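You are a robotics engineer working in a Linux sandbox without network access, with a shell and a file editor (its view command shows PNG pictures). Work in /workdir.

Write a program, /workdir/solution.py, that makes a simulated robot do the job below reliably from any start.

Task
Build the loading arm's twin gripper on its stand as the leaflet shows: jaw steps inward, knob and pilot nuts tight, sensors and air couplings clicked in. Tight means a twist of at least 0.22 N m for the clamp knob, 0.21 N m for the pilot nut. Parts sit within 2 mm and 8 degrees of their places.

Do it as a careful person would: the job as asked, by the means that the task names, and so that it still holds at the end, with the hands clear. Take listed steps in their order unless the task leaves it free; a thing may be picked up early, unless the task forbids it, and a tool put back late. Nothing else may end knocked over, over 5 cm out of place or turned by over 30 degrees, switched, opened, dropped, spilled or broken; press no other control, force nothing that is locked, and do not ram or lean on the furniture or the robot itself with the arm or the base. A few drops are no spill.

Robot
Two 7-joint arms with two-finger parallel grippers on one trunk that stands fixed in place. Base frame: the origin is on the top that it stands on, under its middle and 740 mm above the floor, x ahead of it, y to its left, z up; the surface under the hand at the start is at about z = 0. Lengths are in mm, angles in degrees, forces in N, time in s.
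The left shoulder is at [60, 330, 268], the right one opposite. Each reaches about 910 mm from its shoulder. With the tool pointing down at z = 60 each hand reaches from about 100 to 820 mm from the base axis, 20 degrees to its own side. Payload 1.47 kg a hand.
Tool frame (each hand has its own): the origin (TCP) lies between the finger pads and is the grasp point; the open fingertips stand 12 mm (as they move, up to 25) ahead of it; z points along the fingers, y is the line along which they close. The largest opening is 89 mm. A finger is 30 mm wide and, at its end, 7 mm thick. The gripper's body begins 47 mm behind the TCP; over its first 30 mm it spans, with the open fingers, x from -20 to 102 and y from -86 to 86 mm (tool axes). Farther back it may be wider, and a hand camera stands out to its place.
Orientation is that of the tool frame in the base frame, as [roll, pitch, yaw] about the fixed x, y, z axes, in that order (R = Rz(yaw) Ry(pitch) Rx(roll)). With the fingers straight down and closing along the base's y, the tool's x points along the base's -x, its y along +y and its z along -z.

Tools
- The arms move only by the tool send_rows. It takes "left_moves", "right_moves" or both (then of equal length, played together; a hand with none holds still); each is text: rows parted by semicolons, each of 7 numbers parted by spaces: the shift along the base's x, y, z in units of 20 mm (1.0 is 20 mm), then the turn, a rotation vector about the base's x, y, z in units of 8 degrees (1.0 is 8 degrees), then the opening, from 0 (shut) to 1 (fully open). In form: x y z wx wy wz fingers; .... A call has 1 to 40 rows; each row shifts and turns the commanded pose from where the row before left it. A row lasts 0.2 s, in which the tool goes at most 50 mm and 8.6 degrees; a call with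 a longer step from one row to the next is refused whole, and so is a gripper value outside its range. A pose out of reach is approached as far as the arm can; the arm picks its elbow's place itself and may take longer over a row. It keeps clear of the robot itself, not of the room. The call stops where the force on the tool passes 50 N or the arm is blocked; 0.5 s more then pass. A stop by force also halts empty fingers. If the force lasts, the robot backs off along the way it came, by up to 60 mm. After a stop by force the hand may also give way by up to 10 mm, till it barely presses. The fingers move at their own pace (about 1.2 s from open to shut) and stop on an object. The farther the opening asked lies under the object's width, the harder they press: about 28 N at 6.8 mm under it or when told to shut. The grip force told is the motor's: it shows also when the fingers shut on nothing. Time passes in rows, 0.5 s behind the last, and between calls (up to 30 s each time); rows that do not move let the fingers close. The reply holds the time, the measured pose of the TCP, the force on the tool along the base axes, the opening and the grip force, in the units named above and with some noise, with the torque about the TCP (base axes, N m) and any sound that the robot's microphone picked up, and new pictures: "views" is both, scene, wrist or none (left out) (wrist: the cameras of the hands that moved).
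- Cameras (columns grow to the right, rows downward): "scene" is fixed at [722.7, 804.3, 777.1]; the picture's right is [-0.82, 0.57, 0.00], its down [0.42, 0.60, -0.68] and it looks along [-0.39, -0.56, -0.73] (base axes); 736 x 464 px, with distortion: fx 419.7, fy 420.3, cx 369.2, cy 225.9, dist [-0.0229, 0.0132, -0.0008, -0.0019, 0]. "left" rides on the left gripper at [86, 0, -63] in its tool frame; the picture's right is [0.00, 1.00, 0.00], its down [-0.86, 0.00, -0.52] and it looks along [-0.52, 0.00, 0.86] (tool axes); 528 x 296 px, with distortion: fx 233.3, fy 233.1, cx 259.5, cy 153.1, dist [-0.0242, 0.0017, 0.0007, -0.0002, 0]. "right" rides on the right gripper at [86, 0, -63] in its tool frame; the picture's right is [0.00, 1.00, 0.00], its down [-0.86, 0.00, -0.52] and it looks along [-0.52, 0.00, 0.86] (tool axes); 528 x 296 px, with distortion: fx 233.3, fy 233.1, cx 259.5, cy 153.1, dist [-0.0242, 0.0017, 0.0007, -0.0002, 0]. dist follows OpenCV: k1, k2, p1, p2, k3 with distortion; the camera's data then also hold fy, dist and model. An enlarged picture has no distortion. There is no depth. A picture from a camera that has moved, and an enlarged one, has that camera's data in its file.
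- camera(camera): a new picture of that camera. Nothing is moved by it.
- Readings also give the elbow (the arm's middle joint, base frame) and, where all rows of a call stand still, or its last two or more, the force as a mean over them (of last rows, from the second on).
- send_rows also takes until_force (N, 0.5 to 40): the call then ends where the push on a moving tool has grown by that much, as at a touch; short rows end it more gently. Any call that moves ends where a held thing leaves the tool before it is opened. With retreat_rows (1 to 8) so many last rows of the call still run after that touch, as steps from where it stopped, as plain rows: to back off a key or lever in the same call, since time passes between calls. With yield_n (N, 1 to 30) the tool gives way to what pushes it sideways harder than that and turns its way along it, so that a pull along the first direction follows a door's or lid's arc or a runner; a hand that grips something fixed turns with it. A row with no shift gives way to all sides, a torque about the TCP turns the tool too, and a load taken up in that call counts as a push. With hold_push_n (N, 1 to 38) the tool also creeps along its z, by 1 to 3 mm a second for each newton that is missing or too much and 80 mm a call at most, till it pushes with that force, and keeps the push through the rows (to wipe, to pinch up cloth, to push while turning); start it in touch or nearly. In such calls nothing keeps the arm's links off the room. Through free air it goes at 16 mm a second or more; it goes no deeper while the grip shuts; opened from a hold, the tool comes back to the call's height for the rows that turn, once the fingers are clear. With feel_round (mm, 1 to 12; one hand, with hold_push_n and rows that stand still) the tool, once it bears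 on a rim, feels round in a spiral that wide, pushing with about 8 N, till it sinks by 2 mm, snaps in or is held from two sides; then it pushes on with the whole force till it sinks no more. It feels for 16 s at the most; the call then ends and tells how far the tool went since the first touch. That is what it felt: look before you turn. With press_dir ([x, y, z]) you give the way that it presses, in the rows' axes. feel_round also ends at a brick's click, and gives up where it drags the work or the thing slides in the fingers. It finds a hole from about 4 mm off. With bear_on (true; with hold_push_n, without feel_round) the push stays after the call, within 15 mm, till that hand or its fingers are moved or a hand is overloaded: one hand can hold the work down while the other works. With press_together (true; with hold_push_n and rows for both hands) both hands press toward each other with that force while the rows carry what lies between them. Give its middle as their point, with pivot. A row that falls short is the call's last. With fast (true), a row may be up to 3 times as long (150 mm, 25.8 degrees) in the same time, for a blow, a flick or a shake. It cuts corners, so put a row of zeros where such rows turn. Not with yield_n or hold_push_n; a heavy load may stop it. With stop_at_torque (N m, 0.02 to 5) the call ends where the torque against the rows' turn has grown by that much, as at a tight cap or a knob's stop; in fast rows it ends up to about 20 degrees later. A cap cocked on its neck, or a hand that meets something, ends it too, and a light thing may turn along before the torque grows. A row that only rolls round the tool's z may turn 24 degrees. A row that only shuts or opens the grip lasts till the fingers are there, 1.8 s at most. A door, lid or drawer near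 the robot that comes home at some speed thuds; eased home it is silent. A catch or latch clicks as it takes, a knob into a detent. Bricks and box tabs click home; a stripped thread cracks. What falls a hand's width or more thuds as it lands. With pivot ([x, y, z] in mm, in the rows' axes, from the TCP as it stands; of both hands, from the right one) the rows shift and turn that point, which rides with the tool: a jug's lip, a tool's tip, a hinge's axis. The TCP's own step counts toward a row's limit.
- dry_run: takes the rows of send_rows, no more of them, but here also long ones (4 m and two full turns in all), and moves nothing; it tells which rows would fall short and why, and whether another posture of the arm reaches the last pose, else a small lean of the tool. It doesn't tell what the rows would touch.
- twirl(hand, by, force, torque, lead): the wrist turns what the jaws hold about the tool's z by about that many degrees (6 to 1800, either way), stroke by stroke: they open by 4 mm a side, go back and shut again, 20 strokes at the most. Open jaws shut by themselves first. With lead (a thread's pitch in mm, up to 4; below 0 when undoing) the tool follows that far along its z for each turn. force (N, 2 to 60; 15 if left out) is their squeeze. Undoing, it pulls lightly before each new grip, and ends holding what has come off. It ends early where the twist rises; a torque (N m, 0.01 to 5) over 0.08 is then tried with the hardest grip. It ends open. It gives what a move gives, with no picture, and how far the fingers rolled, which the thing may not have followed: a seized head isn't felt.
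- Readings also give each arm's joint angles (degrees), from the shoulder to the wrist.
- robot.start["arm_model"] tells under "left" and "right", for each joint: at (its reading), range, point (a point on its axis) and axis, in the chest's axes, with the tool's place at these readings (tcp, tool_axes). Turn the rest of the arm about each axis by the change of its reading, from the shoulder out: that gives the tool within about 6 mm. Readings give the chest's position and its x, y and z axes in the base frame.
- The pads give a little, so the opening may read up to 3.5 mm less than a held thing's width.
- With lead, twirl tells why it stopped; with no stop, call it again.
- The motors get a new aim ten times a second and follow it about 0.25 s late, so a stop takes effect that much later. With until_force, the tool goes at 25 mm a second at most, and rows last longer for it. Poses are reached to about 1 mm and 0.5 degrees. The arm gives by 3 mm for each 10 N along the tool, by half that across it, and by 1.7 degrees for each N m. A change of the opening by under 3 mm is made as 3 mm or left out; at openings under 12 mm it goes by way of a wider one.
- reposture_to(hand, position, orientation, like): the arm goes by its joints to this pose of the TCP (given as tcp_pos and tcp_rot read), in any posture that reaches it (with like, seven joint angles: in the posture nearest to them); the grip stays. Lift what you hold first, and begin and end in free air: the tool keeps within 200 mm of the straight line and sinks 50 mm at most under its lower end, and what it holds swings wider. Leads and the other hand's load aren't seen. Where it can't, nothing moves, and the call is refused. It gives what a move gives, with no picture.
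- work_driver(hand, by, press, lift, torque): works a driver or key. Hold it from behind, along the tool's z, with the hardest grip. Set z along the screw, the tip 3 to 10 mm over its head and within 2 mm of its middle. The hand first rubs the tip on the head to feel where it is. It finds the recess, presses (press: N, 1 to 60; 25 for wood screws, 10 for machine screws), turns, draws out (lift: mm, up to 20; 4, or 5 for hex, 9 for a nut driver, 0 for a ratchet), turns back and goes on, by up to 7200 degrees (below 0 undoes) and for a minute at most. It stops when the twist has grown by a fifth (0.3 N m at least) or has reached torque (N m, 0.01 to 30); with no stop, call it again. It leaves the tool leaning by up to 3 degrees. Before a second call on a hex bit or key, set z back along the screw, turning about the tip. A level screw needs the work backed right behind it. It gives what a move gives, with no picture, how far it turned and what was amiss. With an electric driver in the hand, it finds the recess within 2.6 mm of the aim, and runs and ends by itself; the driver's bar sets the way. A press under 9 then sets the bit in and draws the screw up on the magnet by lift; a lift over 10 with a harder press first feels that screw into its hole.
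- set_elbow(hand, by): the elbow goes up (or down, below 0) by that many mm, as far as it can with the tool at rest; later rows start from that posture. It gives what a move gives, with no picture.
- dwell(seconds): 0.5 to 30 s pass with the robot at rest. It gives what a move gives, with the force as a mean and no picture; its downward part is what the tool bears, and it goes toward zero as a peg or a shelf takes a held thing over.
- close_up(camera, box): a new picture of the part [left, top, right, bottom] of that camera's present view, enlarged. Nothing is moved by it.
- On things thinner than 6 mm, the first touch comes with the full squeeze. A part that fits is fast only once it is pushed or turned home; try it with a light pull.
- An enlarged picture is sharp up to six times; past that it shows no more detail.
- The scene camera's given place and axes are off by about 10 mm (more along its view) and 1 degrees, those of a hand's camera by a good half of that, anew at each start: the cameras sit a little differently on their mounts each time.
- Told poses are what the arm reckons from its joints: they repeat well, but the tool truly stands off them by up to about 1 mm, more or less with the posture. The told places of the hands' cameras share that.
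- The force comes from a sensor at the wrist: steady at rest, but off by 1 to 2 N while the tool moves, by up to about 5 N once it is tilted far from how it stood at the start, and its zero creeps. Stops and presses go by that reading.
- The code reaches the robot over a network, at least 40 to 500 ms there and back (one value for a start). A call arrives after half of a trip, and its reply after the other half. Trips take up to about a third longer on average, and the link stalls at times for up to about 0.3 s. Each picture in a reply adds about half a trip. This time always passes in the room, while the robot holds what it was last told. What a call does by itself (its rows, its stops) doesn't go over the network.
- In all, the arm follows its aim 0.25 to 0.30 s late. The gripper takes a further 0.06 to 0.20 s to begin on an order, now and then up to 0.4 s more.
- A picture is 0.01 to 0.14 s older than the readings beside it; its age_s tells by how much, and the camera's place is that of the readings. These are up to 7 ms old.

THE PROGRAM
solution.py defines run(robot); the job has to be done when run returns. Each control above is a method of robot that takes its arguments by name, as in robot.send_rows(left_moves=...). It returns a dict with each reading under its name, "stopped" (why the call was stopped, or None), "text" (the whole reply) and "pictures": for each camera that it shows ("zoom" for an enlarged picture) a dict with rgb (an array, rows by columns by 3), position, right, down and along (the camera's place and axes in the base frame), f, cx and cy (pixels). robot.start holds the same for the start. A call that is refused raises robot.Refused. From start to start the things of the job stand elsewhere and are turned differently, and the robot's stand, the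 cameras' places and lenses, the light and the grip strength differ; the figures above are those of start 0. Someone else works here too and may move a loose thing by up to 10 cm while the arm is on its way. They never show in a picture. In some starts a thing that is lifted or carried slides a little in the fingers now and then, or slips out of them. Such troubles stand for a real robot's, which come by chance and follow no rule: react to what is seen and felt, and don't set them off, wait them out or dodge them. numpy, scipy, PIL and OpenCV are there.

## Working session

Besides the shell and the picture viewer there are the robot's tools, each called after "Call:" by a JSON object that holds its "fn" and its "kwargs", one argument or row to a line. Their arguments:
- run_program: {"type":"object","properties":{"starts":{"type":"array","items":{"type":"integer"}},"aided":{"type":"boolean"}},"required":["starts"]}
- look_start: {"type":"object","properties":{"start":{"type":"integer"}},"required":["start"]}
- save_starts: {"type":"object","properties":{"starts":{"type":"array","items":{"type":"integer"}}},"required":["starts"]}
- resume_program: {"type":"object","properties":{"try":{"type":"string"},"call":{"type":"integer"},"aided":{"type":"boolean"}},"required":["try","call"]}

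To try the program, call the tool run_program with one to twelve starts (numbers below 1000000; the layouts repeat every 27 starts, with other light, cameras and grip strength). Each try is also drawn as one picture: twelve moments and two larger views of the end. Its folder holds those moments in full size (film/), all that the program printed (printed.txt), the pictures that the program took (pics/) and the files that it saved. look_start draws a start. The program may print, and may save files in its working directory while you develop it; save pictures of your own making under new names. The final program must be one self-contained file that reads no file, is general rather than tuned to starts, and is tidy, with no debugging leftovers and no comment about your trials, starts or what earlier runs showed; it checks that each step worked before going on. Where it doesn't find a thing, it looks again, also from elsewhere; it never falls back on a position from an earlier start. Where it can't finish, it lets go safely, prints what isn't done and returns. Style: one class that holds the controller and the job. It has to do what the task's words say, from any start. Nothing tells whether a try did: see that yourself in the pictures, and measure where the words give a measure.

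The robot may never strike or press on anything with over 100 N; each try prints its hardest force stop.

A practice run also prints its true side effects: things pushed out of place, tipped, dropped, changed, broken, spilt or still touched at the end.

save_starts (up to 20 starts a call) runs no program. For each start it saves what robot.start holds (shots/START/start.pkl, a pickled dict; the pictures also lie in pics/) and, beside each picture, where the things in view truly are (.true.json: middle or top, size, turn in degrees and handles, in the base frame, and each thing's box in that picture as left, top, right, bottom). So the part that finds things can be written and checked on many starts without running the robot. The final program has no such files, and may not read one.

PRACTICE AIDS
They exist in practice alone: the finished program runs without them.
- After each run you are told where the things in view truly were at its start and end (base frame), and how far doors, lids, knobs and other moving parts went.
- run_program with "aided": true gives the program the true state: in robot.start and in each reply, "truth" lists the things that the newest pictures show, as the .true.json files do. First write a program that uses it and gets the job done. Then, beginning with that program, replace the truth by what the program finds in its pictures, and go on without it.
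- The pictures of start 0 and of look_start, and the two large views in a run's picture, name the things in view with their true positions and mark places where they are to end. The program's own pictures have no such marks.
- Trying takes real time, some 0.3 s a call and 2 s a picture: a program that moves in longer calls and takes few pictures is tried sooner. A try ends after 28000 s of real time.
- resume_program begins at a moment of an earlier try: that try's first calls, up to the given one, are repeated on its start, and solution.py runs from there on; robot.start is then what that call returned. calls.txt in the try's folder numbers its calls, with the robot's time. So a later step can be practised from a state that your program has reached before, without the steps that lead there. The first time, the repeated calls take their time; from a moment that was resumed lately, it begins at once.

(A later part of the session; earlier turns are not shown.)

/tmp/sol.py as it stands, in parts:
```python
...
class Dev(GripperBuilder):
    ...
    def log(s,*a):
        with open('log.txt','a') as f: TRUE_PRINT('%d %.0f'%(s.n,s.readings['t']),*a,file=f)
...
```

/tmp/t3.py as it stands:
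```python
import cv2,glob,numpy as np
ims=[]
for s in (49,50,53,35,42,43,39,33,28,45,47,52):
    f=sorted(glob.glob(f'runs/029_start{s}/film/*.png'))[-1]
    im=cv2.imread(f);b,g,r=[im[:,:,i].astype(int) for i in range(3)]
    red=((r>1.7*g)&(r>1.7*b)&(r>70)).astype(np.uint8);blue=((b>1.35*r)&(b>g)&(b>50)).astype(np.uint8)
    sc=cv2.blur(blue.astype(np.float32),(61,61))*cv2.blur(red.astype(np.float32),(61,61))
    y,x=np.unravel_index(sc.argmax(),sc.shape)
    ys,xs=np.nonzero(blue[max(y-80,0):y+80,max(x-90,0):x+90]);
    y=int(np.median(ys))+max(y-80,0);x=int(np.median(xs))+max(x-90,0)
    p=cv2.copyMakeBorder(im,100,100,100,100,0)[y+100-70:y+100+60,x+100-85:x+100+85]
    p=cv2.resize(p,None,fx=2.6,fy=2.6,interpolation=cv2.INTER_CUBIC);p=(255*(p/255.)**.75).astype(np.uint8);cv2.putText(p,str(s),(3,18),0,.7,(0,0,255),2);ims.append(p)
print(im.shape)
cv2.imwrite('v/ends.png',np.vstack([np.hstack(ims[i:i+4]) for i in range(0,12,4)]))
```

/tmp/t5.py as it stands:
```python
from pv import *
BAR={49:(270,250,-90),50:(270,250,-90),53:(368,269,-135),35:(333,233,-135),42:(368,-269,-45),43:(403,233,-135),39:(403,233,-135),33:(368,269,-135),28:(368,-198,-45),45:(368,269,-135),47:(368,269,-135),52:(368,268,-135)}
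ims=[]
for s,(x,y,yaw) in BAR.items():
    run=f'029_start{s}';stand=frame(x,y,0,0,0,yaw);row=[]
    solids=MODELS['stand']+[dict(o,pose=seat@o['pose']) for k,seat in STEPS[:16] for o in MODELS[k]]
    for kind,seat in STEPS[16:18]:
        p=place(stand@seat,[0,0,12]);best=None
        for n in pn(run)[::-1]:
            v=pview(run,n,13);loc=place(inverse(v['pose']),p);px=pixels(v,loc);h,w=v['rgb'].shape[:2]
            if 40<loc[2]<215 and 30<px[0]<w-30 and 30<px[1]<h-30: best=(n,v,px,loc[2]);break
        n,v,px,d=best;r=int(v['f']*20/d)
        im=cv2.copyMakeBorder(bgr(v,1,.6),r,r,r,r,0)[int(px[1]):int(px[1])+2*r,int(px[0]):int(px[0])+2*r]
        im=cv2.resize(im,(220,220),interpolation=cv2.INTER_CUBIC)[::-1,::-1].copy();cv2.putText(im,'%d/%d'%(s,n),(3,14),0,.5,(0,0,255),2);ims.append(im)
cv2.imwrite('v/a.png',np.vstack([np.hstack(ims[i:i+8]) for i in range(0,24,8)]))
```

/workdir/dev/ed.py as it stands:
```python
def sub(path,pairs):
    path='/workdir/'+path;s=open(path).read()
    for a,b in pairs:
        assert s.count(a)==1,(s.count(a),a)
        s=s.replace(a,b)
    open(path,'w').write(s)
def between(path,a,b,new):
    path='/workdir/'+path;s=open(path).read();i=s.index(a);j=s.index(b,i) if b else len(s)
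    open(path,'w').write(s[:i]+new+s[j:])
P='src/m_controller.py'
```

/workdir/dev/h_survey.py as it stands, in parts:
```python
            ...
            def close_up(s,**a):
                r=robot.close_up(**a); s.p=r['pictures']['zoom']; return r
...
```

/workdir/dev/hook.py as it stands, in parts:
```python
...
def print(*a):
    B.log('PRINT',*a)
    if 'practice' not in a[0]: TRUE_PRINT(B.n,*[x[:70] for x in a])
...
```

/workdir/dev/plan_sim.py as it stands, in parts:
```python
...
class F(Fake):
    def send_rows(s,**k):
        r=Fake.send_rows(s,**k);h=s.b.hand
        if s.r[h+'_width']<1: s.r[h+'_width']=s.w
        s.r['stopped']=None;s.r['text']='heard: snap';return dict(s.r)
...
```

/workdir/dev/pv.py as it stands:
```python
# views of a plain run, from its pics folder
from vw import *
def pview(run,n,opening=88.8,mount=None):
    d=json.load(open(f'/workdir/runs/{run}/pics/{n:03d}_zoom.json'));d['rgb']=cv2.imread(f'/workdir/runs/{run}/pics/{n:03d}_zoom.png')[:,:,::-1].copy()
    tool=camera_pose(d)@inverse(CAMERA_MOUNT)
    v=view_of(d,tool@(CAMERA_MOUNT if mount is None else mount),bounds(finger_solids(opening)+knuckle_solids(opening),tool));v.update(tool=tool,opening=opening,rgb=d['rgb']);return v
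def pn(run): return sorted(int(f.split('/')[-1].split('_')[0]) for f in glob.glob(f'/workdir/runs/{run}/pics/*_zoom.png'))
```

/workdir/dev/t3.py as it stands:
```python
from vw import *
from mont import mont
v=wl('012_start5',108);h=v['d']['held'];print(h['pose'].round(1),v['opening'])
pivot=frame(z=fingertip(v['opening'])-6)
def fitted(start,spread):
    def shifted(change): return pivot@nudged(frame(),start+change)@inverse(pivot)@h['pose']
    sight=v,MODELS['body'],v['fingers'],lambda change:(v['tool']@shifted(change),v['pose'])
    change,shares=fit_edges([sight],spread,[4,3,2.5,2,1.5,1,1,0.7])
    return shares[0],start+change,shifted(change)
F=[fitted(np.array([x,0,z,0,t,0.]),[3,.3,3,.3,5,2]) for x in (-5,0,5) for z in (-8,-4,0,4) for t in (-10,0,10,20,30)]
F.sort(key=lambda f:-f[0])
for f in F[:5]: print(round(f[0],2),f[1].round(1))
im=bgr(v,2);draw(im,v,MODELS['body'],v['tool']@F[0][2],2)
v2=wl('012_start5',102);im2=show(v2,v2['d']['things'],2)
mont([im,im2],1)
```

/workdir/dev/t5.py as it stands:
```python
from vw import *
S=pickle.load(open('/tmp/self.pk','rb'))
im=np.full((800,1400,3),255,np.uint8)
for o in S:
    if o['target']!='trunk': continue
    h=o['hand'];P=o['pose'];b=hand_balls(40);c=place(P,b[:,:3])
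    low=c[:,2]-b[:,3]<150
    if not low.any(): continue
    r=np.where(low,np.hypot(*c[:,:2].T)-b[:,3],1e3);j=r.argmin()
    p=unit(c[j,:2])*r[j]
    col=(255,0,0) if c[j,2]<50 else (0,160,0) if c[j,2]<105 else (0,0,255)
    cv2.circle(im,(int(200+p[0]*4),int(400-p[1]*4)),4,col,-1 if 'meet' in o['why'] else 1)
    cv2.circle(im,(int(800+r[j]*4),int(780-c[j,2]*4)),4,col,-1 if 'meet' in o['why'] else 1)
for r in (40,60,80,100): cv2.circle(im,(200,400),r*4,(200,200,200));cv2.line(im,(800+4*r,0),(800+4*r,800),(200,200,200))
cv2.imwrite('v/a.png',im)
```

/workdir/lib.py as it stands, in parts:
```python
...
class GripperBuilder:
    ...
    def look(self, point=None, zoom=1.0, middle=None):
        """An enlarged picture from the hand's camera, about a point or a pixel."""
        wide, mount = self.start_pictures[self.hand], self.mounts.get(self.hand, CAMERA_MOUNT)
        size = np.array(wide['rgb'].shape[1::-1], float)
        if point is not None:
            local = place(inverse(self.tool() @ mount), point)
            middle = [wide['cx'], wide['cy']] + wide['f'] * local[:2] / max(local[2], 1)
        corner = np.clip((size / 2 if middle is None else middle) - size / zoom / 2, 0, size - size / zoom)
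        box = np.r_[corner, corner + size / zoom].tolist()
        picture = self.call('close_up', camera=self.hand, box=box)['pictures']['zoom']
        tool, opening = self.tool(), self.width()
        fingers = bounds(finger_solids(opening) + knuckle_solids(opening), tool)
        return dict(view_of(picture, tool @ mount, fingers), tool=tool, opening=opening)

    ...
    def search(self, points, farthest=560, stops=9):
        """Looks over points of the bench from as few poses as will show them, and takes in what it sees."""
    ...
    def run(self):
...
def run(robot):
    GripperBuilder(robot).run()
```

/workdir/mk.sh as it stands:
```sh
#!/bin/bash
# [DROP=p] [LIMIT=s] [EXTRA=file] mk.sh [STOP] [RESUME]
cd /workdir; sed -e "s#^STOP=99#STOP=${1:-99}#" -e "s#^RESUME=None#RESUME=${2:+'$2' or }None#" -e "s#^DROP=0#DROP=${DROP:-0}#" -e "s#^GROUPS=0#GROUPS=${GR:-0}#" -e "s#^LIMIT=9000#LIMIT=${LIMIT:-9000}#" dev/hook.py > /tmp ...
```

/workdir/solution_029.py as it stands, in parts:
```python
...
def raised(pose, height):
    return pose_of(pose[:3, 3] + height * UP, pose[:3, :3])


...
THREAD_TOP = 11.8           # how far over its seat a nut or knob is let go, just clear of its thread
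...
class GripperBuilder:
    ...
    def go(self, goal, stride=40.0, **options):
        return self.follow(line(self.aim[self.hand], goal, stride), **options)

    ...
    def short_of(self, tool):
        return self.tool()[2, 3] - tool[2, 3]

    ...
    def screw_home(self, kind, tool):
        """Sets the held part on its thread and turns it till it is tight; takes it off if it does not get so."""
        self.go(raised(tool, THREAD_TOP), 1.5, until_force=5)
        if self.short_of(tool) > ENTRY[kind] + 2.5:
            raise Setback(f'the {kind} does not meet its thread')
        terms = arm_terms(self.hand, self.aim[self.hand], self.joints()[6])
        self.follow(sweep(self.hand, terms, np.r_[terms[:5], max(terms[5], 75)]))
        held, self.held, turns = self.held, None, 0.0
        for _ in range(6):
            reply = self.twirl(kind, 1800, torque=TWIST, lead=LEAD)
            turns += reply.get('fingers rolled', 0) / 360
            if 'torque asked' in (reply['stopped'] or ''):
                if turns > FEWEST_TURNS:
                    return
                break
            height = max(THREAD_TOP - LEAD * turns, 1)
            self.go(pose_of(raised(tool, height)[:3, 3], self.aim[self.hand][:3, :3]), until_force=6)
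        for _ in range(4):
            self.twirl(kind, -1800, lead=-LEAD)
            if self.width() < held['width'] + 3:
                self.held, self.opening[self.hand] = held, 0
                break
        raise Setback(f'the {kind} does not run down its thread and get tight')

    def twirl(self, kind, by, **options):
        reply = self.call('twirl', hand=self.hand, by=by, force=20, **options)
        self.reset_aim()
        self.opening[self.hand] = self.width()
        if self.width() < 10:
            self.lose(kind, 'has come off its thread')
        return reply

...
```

```bash
cd /workdir; sed -i 's/(49,50,53,35,42,43,39,33,28,45,47,52)/(70011,70013,70014,70015,70016,70018,70020,70021,70022,70028,70030,70035)/; s/029_start/030_start/' /tmp/t3.py && ./py /tmp/t3.py && sed -i 's/^BAR=.*/BAR={70011:(368,198,-135),70013:(368,269,-135),70014:(368,-269,-45),70015:(368,198,-135),70016:(368,268,-135),70018:(368,-269,-45),70020:(368,198,-135),70021:(368,198,-135),70022:(368,198,-135),70028:(368,269,-135),70030:(297,198,-135),70035:(368,268,-135)}/; s/029_start/030_start/' /tmp/t5.py && ./py /tmp/t5.py && cp v/a.png v/plugs.png; for s in 70013 70028; do echo $s; grep twirl runs/030_start$s/calls.txt | tr '\n' ';'; echo; done; cat runs/029_*/printed.txt runs/030_*/printed.txt | sed -E 's/the (bar|knob|body|piston|jaw|cover|nut|coupling|sensor)/X/' | sort | uniq -c; grep -l slipped runs/029_*/printed.txt runs/030_*/printed.txt | wc -l; grep -h "slipped" runs/029_*/printed.txt runs/030_*/printed.txt | sort | uniq -c; grep -L Setback runs/029_*/printed.txt runs/030_*/printed.txt | wc -l
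```

```text
(400, 640, 3)
70013
124 281.5 s twirl;186 497.8 s twirl;188 564.2 s twirl;190 611.9 s twirl;462 1330.5 s twirl;464 1393.8 s twirl;466 1441.1 s twirl;484 1544.2 s twirl;486 1607.4 s twirl;488 1653.7 s twirl;
70028
177 372.2 s twirl;354 757.8 s twirl;356 823.2 s twirl;358 870.3 s twirl;662 1593.7 s twirl;664 1656.5 s twirl;666 1702.4 s twirl;682 1797.4 s twirl;684 1860.0 s twirl;686 1905.8 s twirl;
      2 Setback: X cannot be set down as planned.
      2 Setback: X has come off its thread.
      3 Setback: X has not clicked in.
     15 Setback: X has slid in the fingers.
     40 Setback: X slipped out of the fingers.
      4 Setback: X stands proud of its seat.
      3 Setback: the fingers do not get round X as planned.
     24 The twin gripper is built.
13
      2 Setback: the bar slipped out of the fingers.
      4 Setback: the body slipped out of the fingers.
      4 Setback: the coupling slipped out of the fingers.
     18 Setback: the jaw slipped out of the fingers.
      3 Setback: the nut slipped out of the fingers.
      1 Setback: the piston slipped out of the fingers.
      8 Setback: the sensor slipped out of the fingers.
6
```

View /workdir/v/ends.png

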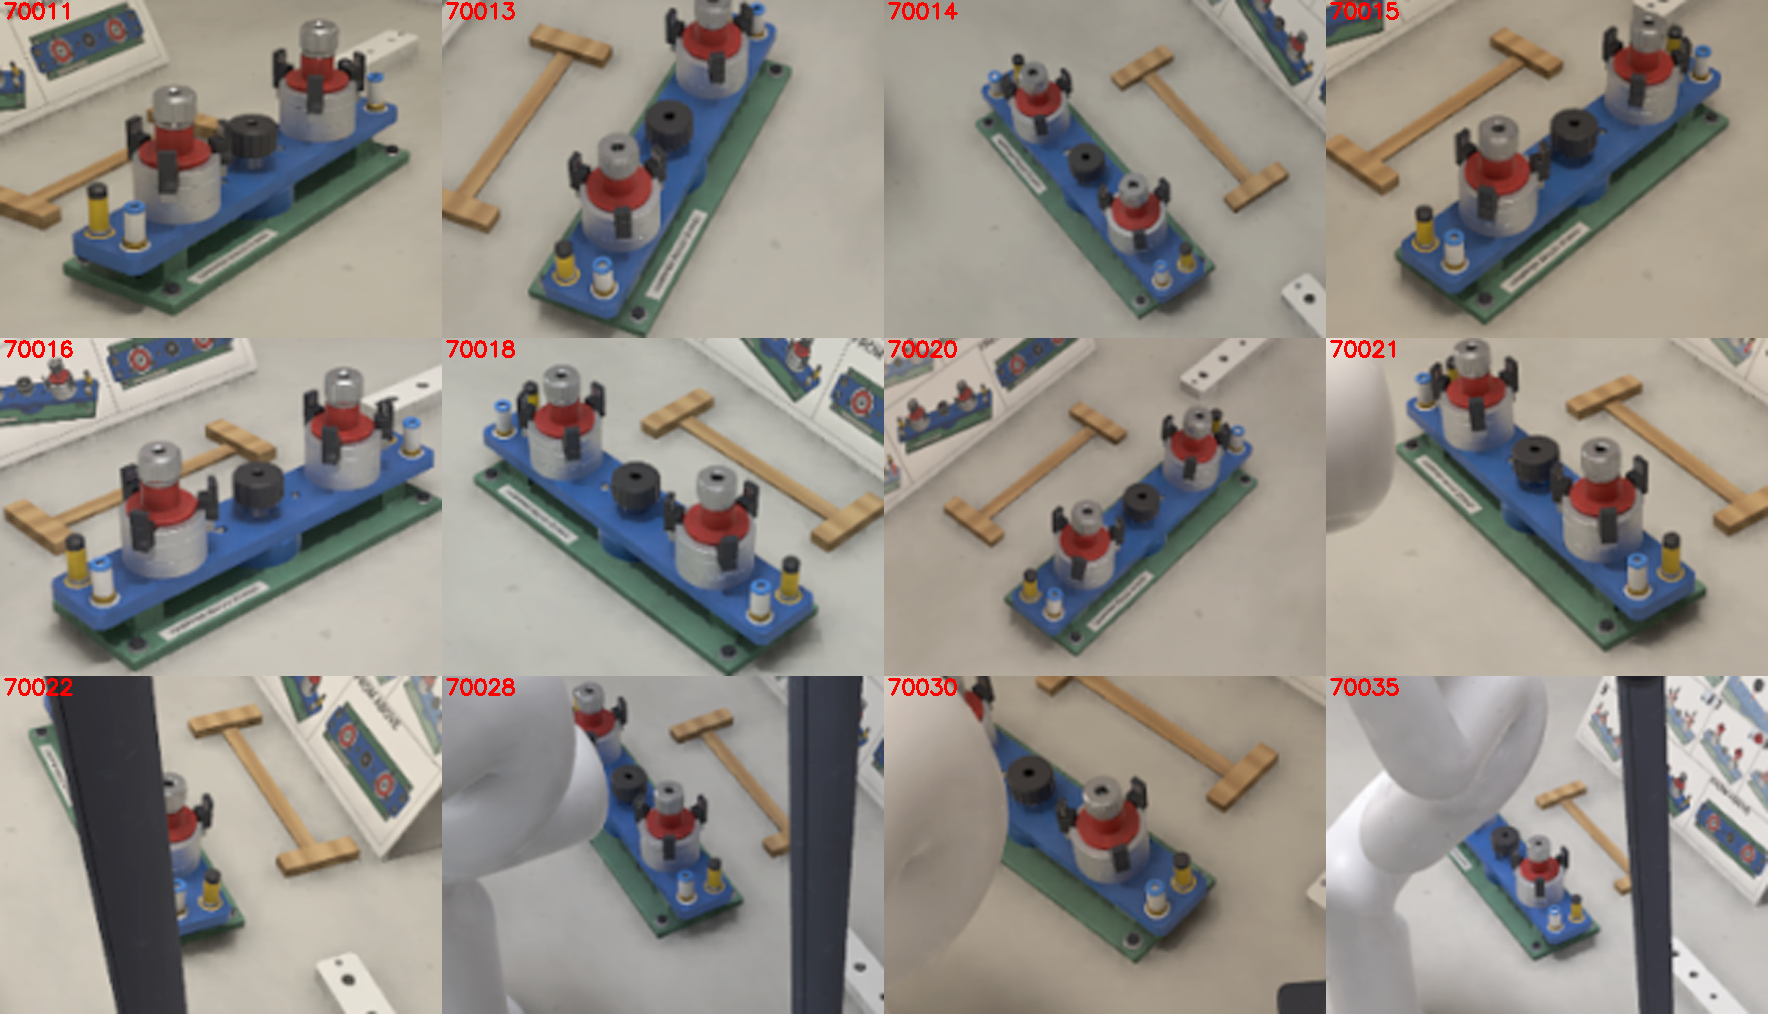

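View /workdir/v/plugs.png

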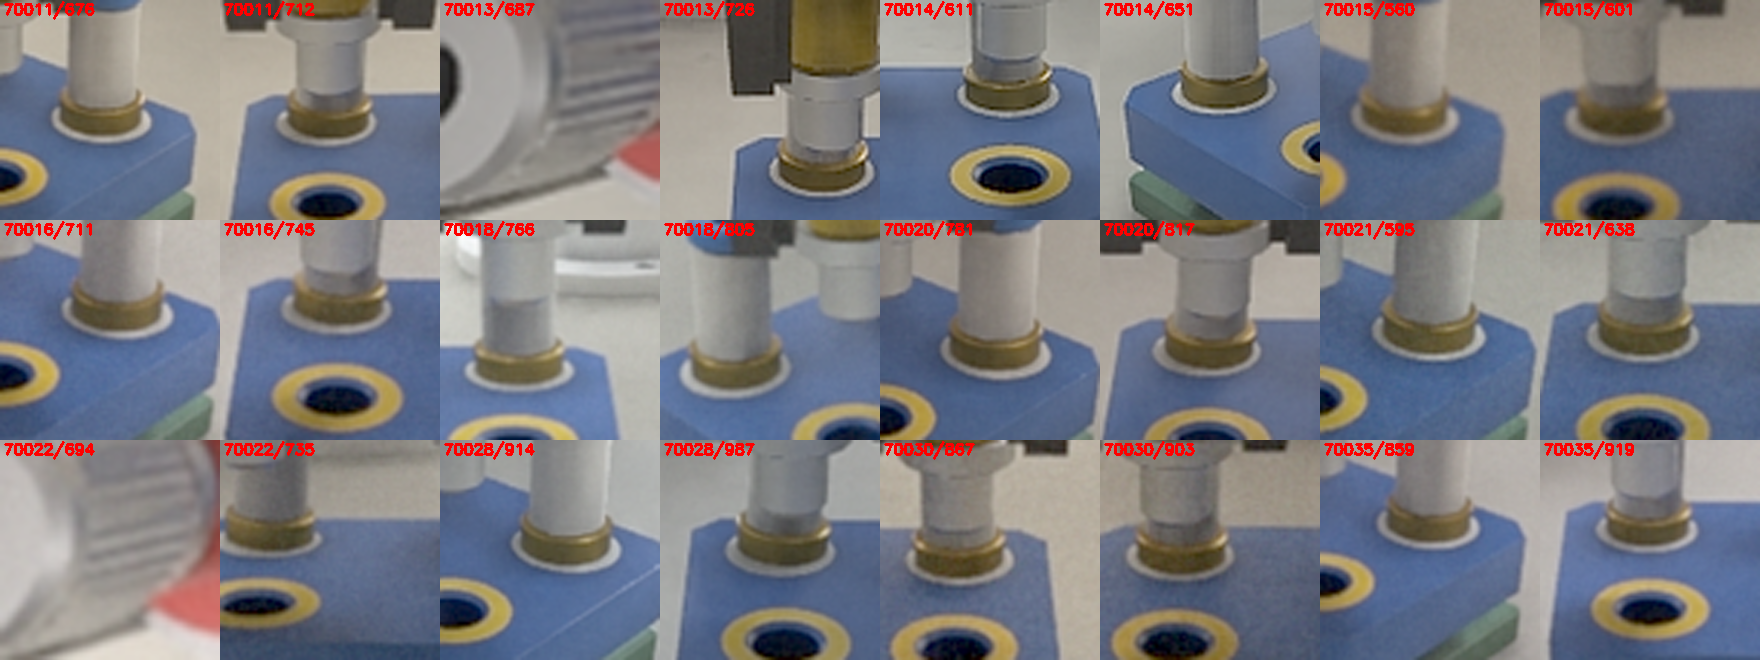

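```bash
cd /workdir && cat > /tmp/t6.py <<'E'
from pv import *
ims=[]
def add(run,n):
    im=cv2.imread(f'runs/{run}/pics/{n:03d}_zoom.png');im=(255*(im/255.)**.7).astype(np.uint8);im=cv2.resize(im,(400,224),interpolation=cv2.INTER_AREA);cv2.putText(im,'%s/%d'%(run[9:],n),(3,14),0,.5,(0,0,255),2);ims.append(im)
for run,n0 in(('030_start70013',687),('030_start70022',694)):
    add(run,[n for n in pn(run) if n<n0][-1]);add(run,[n for n in pn(run) if n<n0][-2])
for run,c in(('030_start70013',124),('030_start70028',177)):
    W=pn(run);calls=[l.split() for l in open(f'runs/{run}/calls.txt')];k=sum(l[3]=='close_up' for l in calls if len(l)>3 and l[0].isdigit() and int(l[0])<c)
    for n in W[k-1:k+1]+W[k+6:k+8]: add(run,n)
cv2.imwrite('v/a.png',np.vstack([np.hstack(ims[i:i+4]) for i in range(0,12,4)]))
E
./py /tmp/t6.py; sed -n 120,126p runs/030_start70013/calls.txt
```

```text
120 250.4 s close_up
121 252.4 s send_rows
122 254.8 s send_rows
123 257.9 s send_rows
124 281.5 s twirl
125 282.8 s send_rows
126 284.9 s send_rows
```

View /workdir/v/a.png

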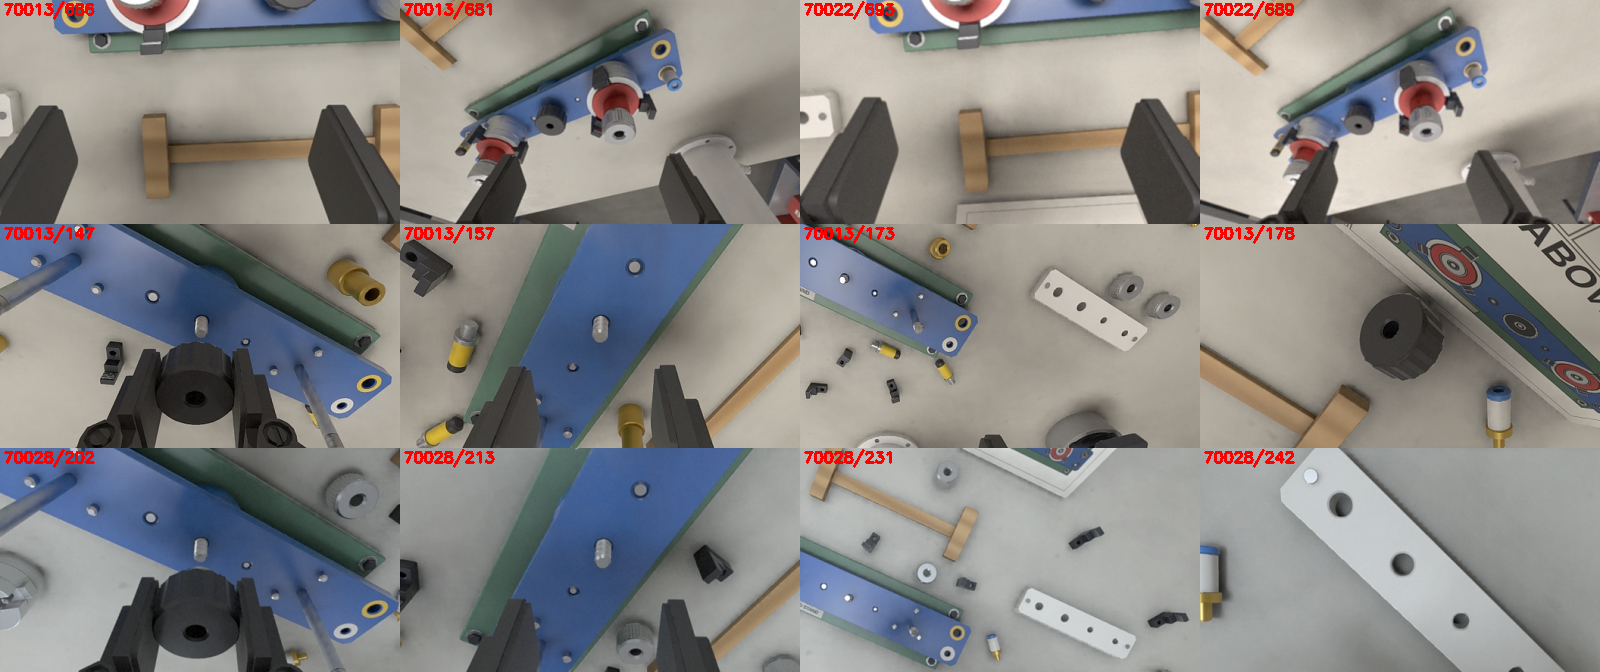

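```bash
cd /workdir && cmp solution.py solution_029.py; grep -h "come off" runs/0[12]*/printed.txt | sort | uniq -c; grep -l "come off" runs/0[12]*/printed.txt; cat > solution.py <<'E'
import numpy as np
def show(tag,r):
    print(tag,r['t'],r['left_tcp_pos'],r['left_tcp_rot'],'F',r['left_contact_force'],'w',r['left_width'],'J7',r['left_joint angles'][6],r.get('stopped'),r.get('fingers rolled'),
          [l[:160] for l in r['text'].split('\n') if not l.startswith(('left_','right_','t:','chest','truth','stops'))],
          [(t['centre'],t.get('tilt')) for t in r.get('truth',[]) if t['name']=='clamp knob'])
def knob(robot):
    r=robot.close_up(camera='left',box=[130,150,390,296])
    print('  knob',[(t['centre'],t.get('tilt')) for t in r.get('truth',[]) if t['name']=='clamp knob'])
def run(robot):
    show('start',robot.start);knob(robot)
    show('twirl',robot.twirl(hand='left',by=1800,force=20,torque=0.3,lead=1.5));knob(robot)
E
grep -h -B3 -A1 "twirl" runs/022_start{82,83,87,89,90,91}/log.txt | grep -A4 -B1 "until_force': 5" | cut -c1-250 | head -12
```

```text
116 207 SEAT [ 368.1 -197.5   77.4] lean 0
117 209  . send_ 7 {'until_force': 5} [ 368.  -198.2   92. ] F [-0.5, 0.3, 0.1] w 35.9 J3 -2 J7 -6 E2 ['stopped in row 7 (right hand): force']
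118 212  . send_ 10  [ 367.7 -198.    91.8] F [-0.3, 0.1, -0.1] w 35.9 J3 -10 J7 -72 E11 
119 278  . twirl 1 {'by': 1800, 'force': 20, 'torque': 0.3, 'lead': 1.5} [ 367.9 -198.    88.9] F [-0.1, 0.1, 0.0] w 54.0 J3 28 J7 157 E-1 ['fingers rolled: 1140.0', 'strokes: 7']
120 279  . send_ 1 {'until_force': 6} [ 368.4 -197.8   84.2] F [-0.1, 0.2, 0.2] w 54.0 J3 29 J7 158 E-1 
121 344  . twirl 1 {'by': 1800, 'force': 20, 'torque': 0.3, 'lead': 1.5} [ 368.  -197.8   81.1] F [-0.1, 0.0, -0.1] w 54.0 J3 29 J7 157 E-1 ['fingers rolled: 900.0', 'strokes: 6']
--
486 1276 SEAT [ 308.1 -137.8  132.3] lean 0
487 1278  . send_ 6 {'until_force': 5} [ 308.4 -137.5  145.1] F [-1.3, -0.7, 2.2] w 27.3 J3 -7 J7 -4 E17 
488 1280  . send_ 10  [ 308.4 -137.5  144.7] F [-0.1, -0.3, 0.1] w 27.3 J3 -20 J7 -65 E44 
489 1348  . twirl 1 {'by': 1800, 'force': 20, 'torque': 0.3, 'lead': 1.5} [ 308.2 -137.6  139.2] F [-0.8, 0.4, 0.7] w 41.6 J3 55 J7 175 E168 ['fingers rolled: 1180.0', 'strokes: 7']
490 1348  . send_ 1 {'until_force': 6} [ 308.2 -137.6  139.2] F [-0.6, 0.3, 0.5] w 41.6 J3 56 J7 174 E173 
```

Call:
{"fn": "resume_program", "kwargs": {
  "try": "030_start70013",
  "call": 123,
  "aided": true
}}

```text
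start 70013: the program ran to its end; ended at 327 s after 3 calls; force stops 0; side effects: none; picture: runs/031_start70013/film.png
truly, at the start (base frame, mm): carrier bar middle [467.0, 170.0, 55.0], turned -135.0 degrees; gripper body middle [756.0, 409.0, 18.0], turned -168.0 degrees; wedge piston middle [378.0, 463.0, 23.0], turned -165.0 degrees; jaw cover middle [570.0, 395.0, 12.0], turned -57.0 degrees; stepped jaw middle [271.0, 320.0, 15.0], turned -56.0 degrees; stepped jaw middle [26.0, 223.0, 15.0], turned 155.0 degrees; stepped jaw middle [240.0, 378.0, 15.0], turned 66.0 degrees; gripper body middle [420.0, 534.0, 18.0], turned -118.0 degrees; wedge piston middle [360.0, 160.0, 23.0], turned 173.0 degrees; jaw cover middle [660.0, 347.0, 12.0], turned 85.0 degrees; stepped jaw middle [335.0, 363.0, 15.0], turned 157.0 degrees; stepped jaw middle [332.0, -42.0, 15.0], turned -156.0 degrees; stepped jaw middle [201.0, 270.0, 15.0], turned -178.0 degrees; clamp knob middle [94.0, 80.0, 16.0], turned 35.0 degrees; pilot nut middle [201.0, -97.0, 11.0], turned 98.0 degrees; jaw sensor middle [201.0, 187.0, 7.0], turned 91.0 degrees
truly, at the end (base frame, mm): carrier bar middle [368.0, 269.0, 71.0], turned -135.0 degrees; gripper body middle [756.0, 409.0, 18.0], turned -168.0 degrees; wedge piston middle [378.0, 463.0, 23.0], turned -165.0 degrees; jaw cover middle [570.0, 395.0, 12.0], turned -57.0 degrees; stepped jaw middle [271.0, 320.0, 15.0], turned -56.0 degrees; stepped jaw middle [26.0, 223.0, 15.0], turned 155.0 degrees; stepped jaw middle [240.0, 378.0, 15.0], turned 66.0 degrees; gripper body middle [420.0, 534.0, 18.0], turned -118.0 degrees; wedge piston middle [360.0, 160.0, 23.0], turned 173.0 degrees; jaw cover middle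 [660.0, 347.0, 12.0], turned 85.0 degrees; stepped jaw middle [335.0, 363.0, 15.0], turned 157.0 degrees; stepped jaw middle [332.0, -42.0, 15.0], turned -156.0 degrees; stepped jaw middle [201.0, 270.0, 15.0], turned -178.0 degrees; clamp knob middle [368.0, 269.0, 60.0], turned 71.0 degrees; jaw sensor middle [201.0, 187.0, 7.0], turned 91.0 degrees; air coupling middle [303.0, -120.0, 8.0], turned -89.0 degrees
start 257.9 [367.5, 269.4, 90.5] [179.9, 0.2, 63.7] F [-1.3, 0.1, -0.5] w 35.2 J7 78.2 None None ["left joints allow a turn about the tool's z of: [300.0, -150.0]"] [([368.0, 269.0, 70.0], 1)]
  knob [([368.0, 269.0, 70.0], 1)]
twirl 326.5 [366.6, 270.1, 84.3] [-179.5, 0.0, 143.5] F [0.3, -0.2, 0.0] w 53.1 J7 -175.6 None 1180.0 ['fingers rolled: 1180.0', 'strokes: 7'] [([368.0, 269.0, 60.0], 0)]
  knob [([368.0, 269.0, 60.0], 0)]
```

```bash
cd /workdir && sed -i "s/    show('start',robot.start);knob(robot)/    show('start',robot.start)/" solution.py && cat > /tmp/t7.py <<'E'
import glob,re
for f in sorted(glob.glob('runs/02[02]_*/log.txt')):
    L=open(f).read().split('\n');kind=None;out=[]
    for i,l in enumerate(L):
        if ' STEP ' in l: kind=l.split()[4]
        if ' SEAT ' in l and kind in('knob','nut'):
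            z=float(re.search(r'\[(.*?)\]',l)[1].split()[2]);m=re.search(r'\} \[(.*?)\] F \[(.*?)\]',L[i+1])
            if m: out.append('%s %.1f%s F[%s]'%(kind[0],float(m[1].split()[2])-z,'*' if 'force' in L[i+1].split('F [')[1] else '',m[2]))
    print(f.split('/')[1][4:],' | '.join(out))
E
./py /tmp/t7.py; grep -n "'knob'" -A3 src/b_models.py | head -20; grep -n "'stand'" -A8 src/b_models.py | head -14
```

```text
start54 k 15.4* F[-0.1, -0.1, 0.7] | n 12.6 F[-0.6, 0.9, 1.4] | n 12.3 F[0.3, 0.4, -0.2]
start57 k 14.7* F[-0.5, 0.3, -0.2] | n 12.1 F[-0.1, 1.1, -0.3] | n 11.1 F[0.5, 1.2, -1.7]
start58 k 12.0 F[-0.4, 0.1, -0.5] | n 12.3 F[-0.4, 0.6, 0.5] | n 11.8 F[0.2, 0.4, -0.9]
start59 k 14.4* F[0.0, 0.3, 0.1] | n 10.7 F[-0.4, 0.0, -0.4] | n 12.0 F[-0.4, 0.1, 1.0]
start61 k 15.6* F[-0.3, -0.4, 0.2] | n 13.2* F[-0.5, 0.1, -0.3] | n 12.8 F[-1.1, 0.1, 1.8]
start65 k 14.0* F[-0.4, 0.5, 0.4] | n 12.0 F[0.4, 0.2, -0.4] | n 12.6 F[-0.2, 1.0, 1.9]
start66 k 14.1* F[-0.1, 0.5, -0.1] | n 11.4 F[0.2, 0.4, -0.2] | n 12.2 F[0.4, 0.6, 0.1]
start68 k 11.9 F[0.1, 0.4, -0.2] | n 12.1 F[0.4, 0.1, -0.6] | n 12.0 F[0.4, 0.1, -0.4]
start69 k 11.8 F[0.1, 0.0, -0.6] | n 12.4 F[0.4, -0.5, -1.1] | n 12.3 F[0.0, -0.8, -1.0]
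start70 k 14.0* F[-0.6, -0.3, -0.3] | n 11.5 F[-0.7, -0.1, -1.2] | n 12.4* F[-0.8, -0.3, -1.0]
start71 k 14.5* F[-0.4, 0.3, 0.4] | n 12.1 F[-1.0, 0.1, -0.9] | n 11.9 F[-1.2, 0.5, 0.0]
start72 k 13.8* F[-0.4, 0.4, 0.3] | n 12.4 F[0.1, 0.1, 0.2] | n 12.2 F[-0.5, -0.1, 0.2]
start100 k 11.8 F[-0.4, 0.6, -0.2] | n 12.8 F[-0.4, 0.1, 0.2] | n 11.8 F[0.3, -0.1, -0.8]
start108 k 14.1* F[-0.2, 0.5, 0.2] | n 12.5 F[-0.2, -0.9, 0.1] | n 12.3 F[-0.6, -0.3, 0.5]
start112 k 13.7* F[-0.3, 0.7, -0.1] | n 12.5 F[-0.4, 0.6, 0.0] | n 12.2 F[-0.7, 0.9, 0.6]
start123 k 14.2* F[-0.1, 0.0, -0.3] | n 12.0 F[-0.1, 0.2, 0.2] | n 12.3 F[0.0, 0.6, -0.1]
start126 k 12.3 F[0.3, -0.2, -0.8] | n 12.1 F[0.6, -0.5, -1.0] | n 11.8 F[0.4, -0.6, -0.9]
start82 k 14.6* F[-0.5, 0.3, 0.1] | n 12.8 F[-1.3, -0.7, 2.2] | n 12.3 F[-1.0, 0.1, 0.5]
start83 k 11.5 F[0.1, -0.3, -0.7] | n 11.5 F[0.1, 0.3, -0.7] | n 12.2 F[-0.2, 0.0, 0.1]
start87 k 11.2 F[0.0, 0.0, 0.3] | n 11.6 F[-0.3, 0.1, -1.0] | n 11.8 F[-0.1, -0.1, -0.8]
start89 k 13.9* F[-0.5, 0.4, 0.3] | n 12.1 F[-0.1, 0.4, 0.0] | n 11.9 F[0.2, 0.5, 0.8]
start90 k 14.0* F[-0.6, 0.4, -0.3] | n 12.3 F[-0.6, 0.9, 1.3] | n 12.5 F[-0.5, 1.4, 1.6]
start91 k 14.7* F[-0.9, 0.2, -0.2] | n 12.4 F[-1.2, -0.1, 0.5] | n 12.4 F[-1.5, 0.5, 1.8]
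start94 k 13.4* F[-0.4, 0.4, -0.4] | n 11.6 F[-1.3, 0.2, 0.5] | n 11.4 F[-0.4, 0.0, -0.2]
60:    'knob': [post(10, 0, 10, 'grey'), post(17.6, 10, 32, 'black', chamfer=1), hole(4.3, 0, 32, chamfer=1.2)],
61-    'body': body_model(),
62-    'piston': [lathe([(9.8, 0), (10.4, 0.6), (10.4, 21.6), (9.8, 22.2)], 'yellow'),
63-               post(7.9, 22.2, 44.9, 'yellow', chamfer=0.7), hole(4.4, 0, 44.9)],
--
78:COUNTS = {'knob': 1, 'body': 2, 'piston': 2, 'jaw': 6, 'cover': 2, 'nut': 2, 'coupling': 2, 'sensor': 2}
79-RESTING = {
80-    'bar': [(0, 0)],
81:    'knob': [(0, 0), (0, 180), (0, 90)],
82-    'body': [(0, 0), (0, 180), (90, 0)],
83-    'piston': [(0, 0), (0, 90), (0, 180)],
84-    'jaw': [(0, 0), (90, 0), (-90, 0), (0, 90), (0, -136.7)],
--
91:TILTED = {'jaw': [(0, 18), (0, -22), (0, -40)], 'cover': [(0, 20), (0, 40)], 'body': [(20, 0)], 'knob': [(0, 12)]}
92-CORNERS = {kind: np.vstack([place(solid['pose'], solid['corners']) for solid in solids if solid['colour']])
93-           for kind, solids in MODELS.items()}
94-MIDDLES = {kind: np.array([0, 0, corners[:, 2].max() / 2]) for kind, corners in CORNERS.items()}
55:    'stand': stand_model(),
56-    'rack': rack_model(),
57-    'rest': [block(-110, -90, -38, 38, 0, 12, 'wood'), block(90, 110, -38, 38, 0, 12, 'wood'),
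58-             block(-90, 90, -8, 8, 0, 6, 'wood')],
59-    'bar': bar_model(),
60-    'knob': [post(10, 0, 10, 'grey'), post(17.6, 10, 32, 'black', chamfer=1), hole(4.3, 0, 32, chamfer=1.2)],
61-    'body': body_model(),
62-    'piston': [lathe([(9.8, 0), (10.4, 0.6), (10.4, 21.6), (9.8, 22.2)], 'yellow'),
63-               post(7.9, 22.2, 44.9, 'yellow', chamfer=0.7), hole(4.4, 0, 44.9)],
```

Call:
{"fn": "resume_program", "kwargs": {
  "try": "030_start70013",
  "call": 123
}}

```text
start 70013: the program ran to its end; ended at 282 s after 2 calls; force stops 0; side effects: none; picture: runs/032_start70013/film.png
truly, at the start (base frame, mm): carrier bar middle [467.0, 170.0, 55.0], turned -135.0 degrees; gripper body middle [756.0, 409.0, 18.0], turned -168.0 degrees; wedge piston middle [378.0, 463.0, 23.0], turned -165.0 degrees; jaw cover middle [570.0, 395.0, 12.0], turned -57.0 degrees; stepped jaw middle [271.0, 320.0, 15.0], turned -56.0 degrees; stepped jaw middle [26.0, 223.0, 15.0], turned 155.0 degrees; stepped jaw middle [240.0, 378.0, 15.0], turned 66.0 degrees; gripper body middle [420.0, 534.0, 18.0], turned -118.0 degrees; wedge piston middle [360.0, 160.0, 23.0], turned 173.0 degrees; jaw cover middle [660.0, 347.0, 12.0], turned 85.0 degrees; stepped jaw middle [335.0, 363.0, 15.0], turned 157.0 degrees; stepped jaw middle [332.0, -42.0, 15.0], turned -156.0 degrees; stepped jaw middle [201.0, 270.0, 15.0], turned -178.0 degrees; clamp knob middle [94.0, 80.0, 16.0], turned 35.0 degrees; pilot nut middle [201.0, -97.0, 11.0], turned 98.0 degrees; jaw sensor middle [201.0, 187.0, 7.0], turned 91.0 degrees
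truly, at the end (base frame, mm): carrier bar middle [368.0, 269.0, 71.0], turned -135.0 degrees; gripper body middle [756.0, 409.0, 18.0], turned -168.0 degrees; wedge piston middle [378.0, 463.0, 23.0], turned -165.0 degrees; jaw cover middle [570.0, 395.0, 12.0], turned -57.0 degrees; stepped jaw middle [271.0, 320.0, 15.0], turned -56.0 degrees; stepped jaw middle [26.0, 223.0, 15.0], turned 155.0 degrees; stepped jaw middle [240.0, 378.0, 15.0], turned 66.0 degrees; gripper body middle [420.0, 534.0, 18.0], turned -118.0 degrees; wedge piston middle [360.0, 160.0, 23.0], turned 173.0 degrees; jaw cover middle [660.0, 347.0, 12.0], turned 85.0 degrees; stepped jaw middle [335.0, 363.0, 15.0], turned 157.0 degrees; stepped jaw middle [332.0, -42.0, 15.0], turned -156.0 degrees; stepped jaw middle [201.0, 270.0, 15.0], turned -178.0 degrees; clamp knob middle [454.0, 40.0, 16.0], turned 136.0 degrees; jaw sensor middle [201.0, 187.0, 7.0], turned 91.0 degrees; air coupling middle [303.0, -120.0, 8.0], turned -89.0 degrees
start 257.9 [367.5, 269.4, 90.5] [179.9, 0.2, 63.7] F [-1.3, 0.1, -0.5] w 35.2 J7 78.2 None None ["left joints allow a turn about the tool's z of: [300.0, -150.0]"] []
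twirl 281.5 [370.1, 266.5, 89.5] [179.8, -0.4, -36.7] F [0.1, -0.1, 0.3] w 0.0 J7 -16.9 the grip shut on nothing 280.0 ['fingers rolled: 280.0', 'strokes: 2', 'stopped: the grip shut on nothing'] []
  knob []
```

```bash
cd /workdir && cat > /tmp/head.py <<'E'
import numpy as np
def show(tag,r):
    print(tag,r['t'],r['left_tcp_pos'],r['left_tcp_rot'],'F',r['left_contact_force'],'w',r['left_width'],r.get('stopped'),r.get('fingers rolled'),r.get('strokes'))
def knob(robot):
    r=robot.close_up(camera='left',box=[130,150,390,296])
    print('  knob',[(t['centre'],t.get('tilt')) for t in r.get('truth',[]) if t['name']=='clamp knob'])
E
cat /tmp/head.py > solution.py; cat >> solution.py <<'E'
def run(robot):
    show('twirl',robot.twirl(hand='left',by=140,force=20,torque=0.3,lead=1.5));knob(robot)
    show('twirl',robot.twirl(hand='left',by=140,force=20,torque=0.3,lead=1.5));knob(robot)
E
```

```text
(no output)
```

Call:
{"fn": "resume_program", "kwargs": {
  "try": "030_start70013",
  "call": 123,
  "aided": true
}}

```text
start 70013: the program ran to its end; ended at 271 s after 4 calls; force stops 0; side effects: none; picture: runs/033_start70013/film.png
truly, at the start (base frame, mm): carrier bar middle [467.0, 170.0, 55.0], turned -135.0 degrees; gripper body middle [756.0, 409.0, 18.0], turned -168.0 degrees; wedge piston middle [378.0, 463.0, 23.0], turned -165.0 degrees; jaw cover middle [570.0, 395.0, 12.0], turned -57.0 degrees; stepped jaw middle [271.0, 320.0, 15.0], turned -56.0 degrees; stepped jaw middle [26.0, 223.0, 15.0], turned 155.0 degrees; stepped jaw middle [240.0, 378.0, 15.0], turned 66.0 degrees; gripper body middle [420.0, 534.0, 18.0], turned -118.0 degrees; wedge piston middle [360.0, 160.0, 23.0], turned 173.0 degrees; jaw cover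 middle [660.0, 347.0, 12.0], turned 85.0 degrees; stepped jaw middle [335.0, 363.0, 15.0], turned 157.0 degrees; stepped jaw middle [332.0, -42.0, 15.0], turned -156.0 degrees; stepped jaw middle [201.0, 270.0, 15.0], turned -178.0 degrees; clamp knob middle [94.0, 80.0, 16.0], turned 35.0 degrees; pilot nut middle [201.0, -97.0, 11.0], turned 98.0 degrees; jaw sensor middle [201.0, 187.0, 7.0], turned 91.0 degrees
truly, at the end (base frame, mm): carrier bar middle [368.0, 269.0, 71.0], turned -135.0 degrees; gripper body middle [756.0, 409.0, 18.0], turned -168.0 degrees; wedge piston middle [378.0, 463.0, 23.0], turned -165.0 degrees; jaw cover middle [570.0, 395.0, 12.0], turned -57.0 degrees; stepped jaw middle [271.0, 320.0, 15.0], turned -56.0 degrees; stepped jaw middle [26.0, 223.0, 15.0], turned 155.0 degrees; stepped jaw middle [240.0, 378.0, 15.0], turned 66.0 degrees; gripper body middle [420.0, 534.0, 18.0], turned -118.0 degrees; wedge piston middle [360.0, 160.0, 23.0], turned 173.0 degrees; jaw cover middle [660.0, 347.0, 12.0], turned 85.0 degrees; stepped jaw middle [335.0, 363.0, 15.0], turned 157.0 degrees; stepped jaw middle [332.0, -42.0, 15.0], turned -156.0 degrees; stepped jaw middle [201.0, 270.0, 15.0], turned -178.0 degrees; clamp knob middle [418.0, 223.0, 18.0], turned -67.0 degrees; jaw sensor middle [201.0, 187.0, 7.0], turned 91.0 degrees; air coupling middle [303.0, -120.0, 8.0], turned -89.0 degrees
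twirl 266.4 [370.7, 266.9, 92.1] [-179.8, -0.2, -76.4] F [-0.3, -0.3, 0.4] w 53.8 None 140.0 2
  knob [([418.0, 223.0, 18.0], 90)]
twirl 270.3 [370.7, 266.9, 92.1] [-179.8, -0.2, -76.4] F [-0.2, -0.3, 0.6] w 0.0 the jaws are shut, and hold nothing 0.0 0
  knob [([418.0, 223.0, 18.0], 90)]
```

```bash
cd /workdir && cat /tmp/head.py > solution.py; cat >> solution.py <<'E'
def run(robot):
    show('start',robot.start)
    for i in range(8):
        show('down',robot.send_rows(left_moves='0 0 -0.035 0 0 0 0;0 0 0 0 0 0 0;0 0 0 0 0 0 0',views='none'))
    knob(robot)
    show('twirl',robot.twirl(hand='left',by=500,force=20,torque=0.3,lead=1.5));knob(robot)
E
```

```text
(no output)
```

Call:
{"fn": "resume_program", "kwargs": {
  "try": "030_start70013",
  "call": 123,
  "aided": true
}}

```text
start 70013: the program ran to its end; ended at 302 s after 11 calls; force stops 0; side effects: none; picture: runs/034_start70013/film.png
truly, at the start (base frame, mm): carrier bar middle [467.0, 170.0, 55.0], turned -135.0 degrees; gripper body middle [756.0, 409.0, 18.0], turned -168.0 degrees; wedge piston middle [378.0, 463.0, 23.0], turned -165.0 degrees; jaw cover middle [570.0, 395.0, 12.0], turned -57.0 degrees; stepped jaw middle [271.0, 320.0, 15.0], turned -56.0 degrees; stepped jaw middle [26.0, 223.0, 15.0], turned 155.0 degrees; stepped jaw middle [240.0, 378.0, 15.0], turned 66.0 degrees; gripper body middle [420.0, 534.0, 18.0], turned -118.0 degrees; wedge piston middle [360.0, 160.0, 23.0], turned 173.0 degrees; jaw cover middle [660.0, 347.0, 12.0], turned 85.0 degrees; stepped jaw middle [335.0, 363.0, 15.0], turned 157.0 degrees; stepped jaw middle [332.0, -42.0, 15.0], turned -156.0 degrees; stepped jaw middle [201.0, 270.0, 15.0], turned -178.0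 degrees; clamp knob middle [94.0, 80.0, 16.0], turned 35.0 degrees; pilot nut middle [201.0, -97.0, 11.0], turned 98.0 degrees; jaw sensor middle [201.0, 187.0, 7.0], turned 91.0 degrees
truly, at the end (base frame, mm): carrier bar middle [368.0, 269.0, 71.0], turned -135.0 degrees; gripper body middle [756.0, 409.0, 18.0], turned -168.0 degrees; wedge piston middle [378.0, 463.0, 23.0], turned -165.0 degrees; jaw cover middle [570.0, 395.0, 12.0], turned -57.0 degrees; stepped jaw middle [271.0, 320.0, 15.0], turned -56.0 degrees; stepped jaw middle [26.0, 223.0, 15.0], turned 155.0 degrees; stepped jaw middle [240.0, 378.0, 15.0], turned 66.0 degrees; gripper body middle [420.0, 534.0, 18.0], turned -118.0 degrees; wedge piston middle [360.0, 160.0, 23.0], turned 173.0 degrees; jaw cover middle [660.0, 347.0, 12.0], turned 85.0 degrees; stepped jaw middle [335.0, 363.0, 15.0], turned 157.0 degrees; stepped jaw middle [332.0, -42.0, 15.0], turned -156.0 degrees; stepped jaw middle [201.0, 270.0, 15.0], turned -178.0 degrees; clamp knob middle [368.0, 269.0, 62.0], turned 33.0 degrees; jaw sensor middle [201.0, 187.0, 7.0], turned 91.0 degrees; air coupling middle [303.0, -120.0, 8.0], turned -89.0 degrees
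start 257.9 [367.5, 269.4, 90.5] [179.9, 0.2, 63.7] F [-1.3, 0.1, -0.5] w 35.2 None None None
down 259.4 [367.5, 269.3, 90.5] [179.8, 0.2, 63.6] F [-0.6, -0.3, -0.1] w 35.2 None None None
down 260.8 [367.2, 269.8, 89.3] [179.8, 0.3, 63.5] F [-1.3, -1.7, -0.2] w 35.2 None None None
down 262.3 [367.2, 269.8, 89.3] [179.8, 0.3, 63.5] F [-1.5, -1.8, -0.2] w 35.2 None None None
down 263.8 [367.8, 269.6, 88.0] [179.9, 0.2, 63.6] F [-2.5, -0.4, 0.4] w 35.2 None None None
down 265.3 [367.7, 269.6, 87.9] [179.8, 0.2, 63.6] F [-0.8, -0.4, 0.3] w 35.2 None None None
down 266.8 [367.5, 269.6, 86.7] [179.7, 0.1, 63.6] F [0.2, -0.1, -0.1] w 35.2 None None None
down 268.3 [367.4, 269.6, 86.7] [179.7, 0.1, 63.6] F [0.1, -0.1, 0.1] w 35.2 None None None
down 269.8 [367.2, 269.5, 85.7] [179.7, 0.2, 63.6] F [-0.3, -0.4, -0.1] w 35.2 None None None
  knob [([368.0, 269.0, 65.0], 1)]
twirl 301.8 [366.8, 269.3, 82.7] [-179.5, -0.4, -75.9] F [0.2, -0.1, 0.4] w 53.1 None 500.0 4
  knob [([368.0, 269.0, 62.0], 0)]
```

```bash
cd /workdir && cat > /tmp/e.py <<'E'
from ed import *
sub(P,[("""        self.go(raised(tool, THREAD_TOP), 1.5, until_force=5)
""","""        for force in (5, 7, 9):
            if self.short_of(tool) > THREAD_TOP + 1.2:
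                self.go(raised(tool, THREAD_TOP), 1.5, until_force=force)
""")])
E
./py /tmp/e.py && diff -r src src_029; ./mk.sh 2
```

```text
diff -r src/m_controller.py src_029/m_controller.py
809,811c809
<         for force in (5, 7, 9):
<             if self.short_of(tool) > THREAD_TOP + 1.2:
<                 self.go(raised(tool, THREAD_TOP), 1.5, until_force=force)
---
>         self.go(raised(tool, THREAD_TOP), 1.5, until_force=5)
```

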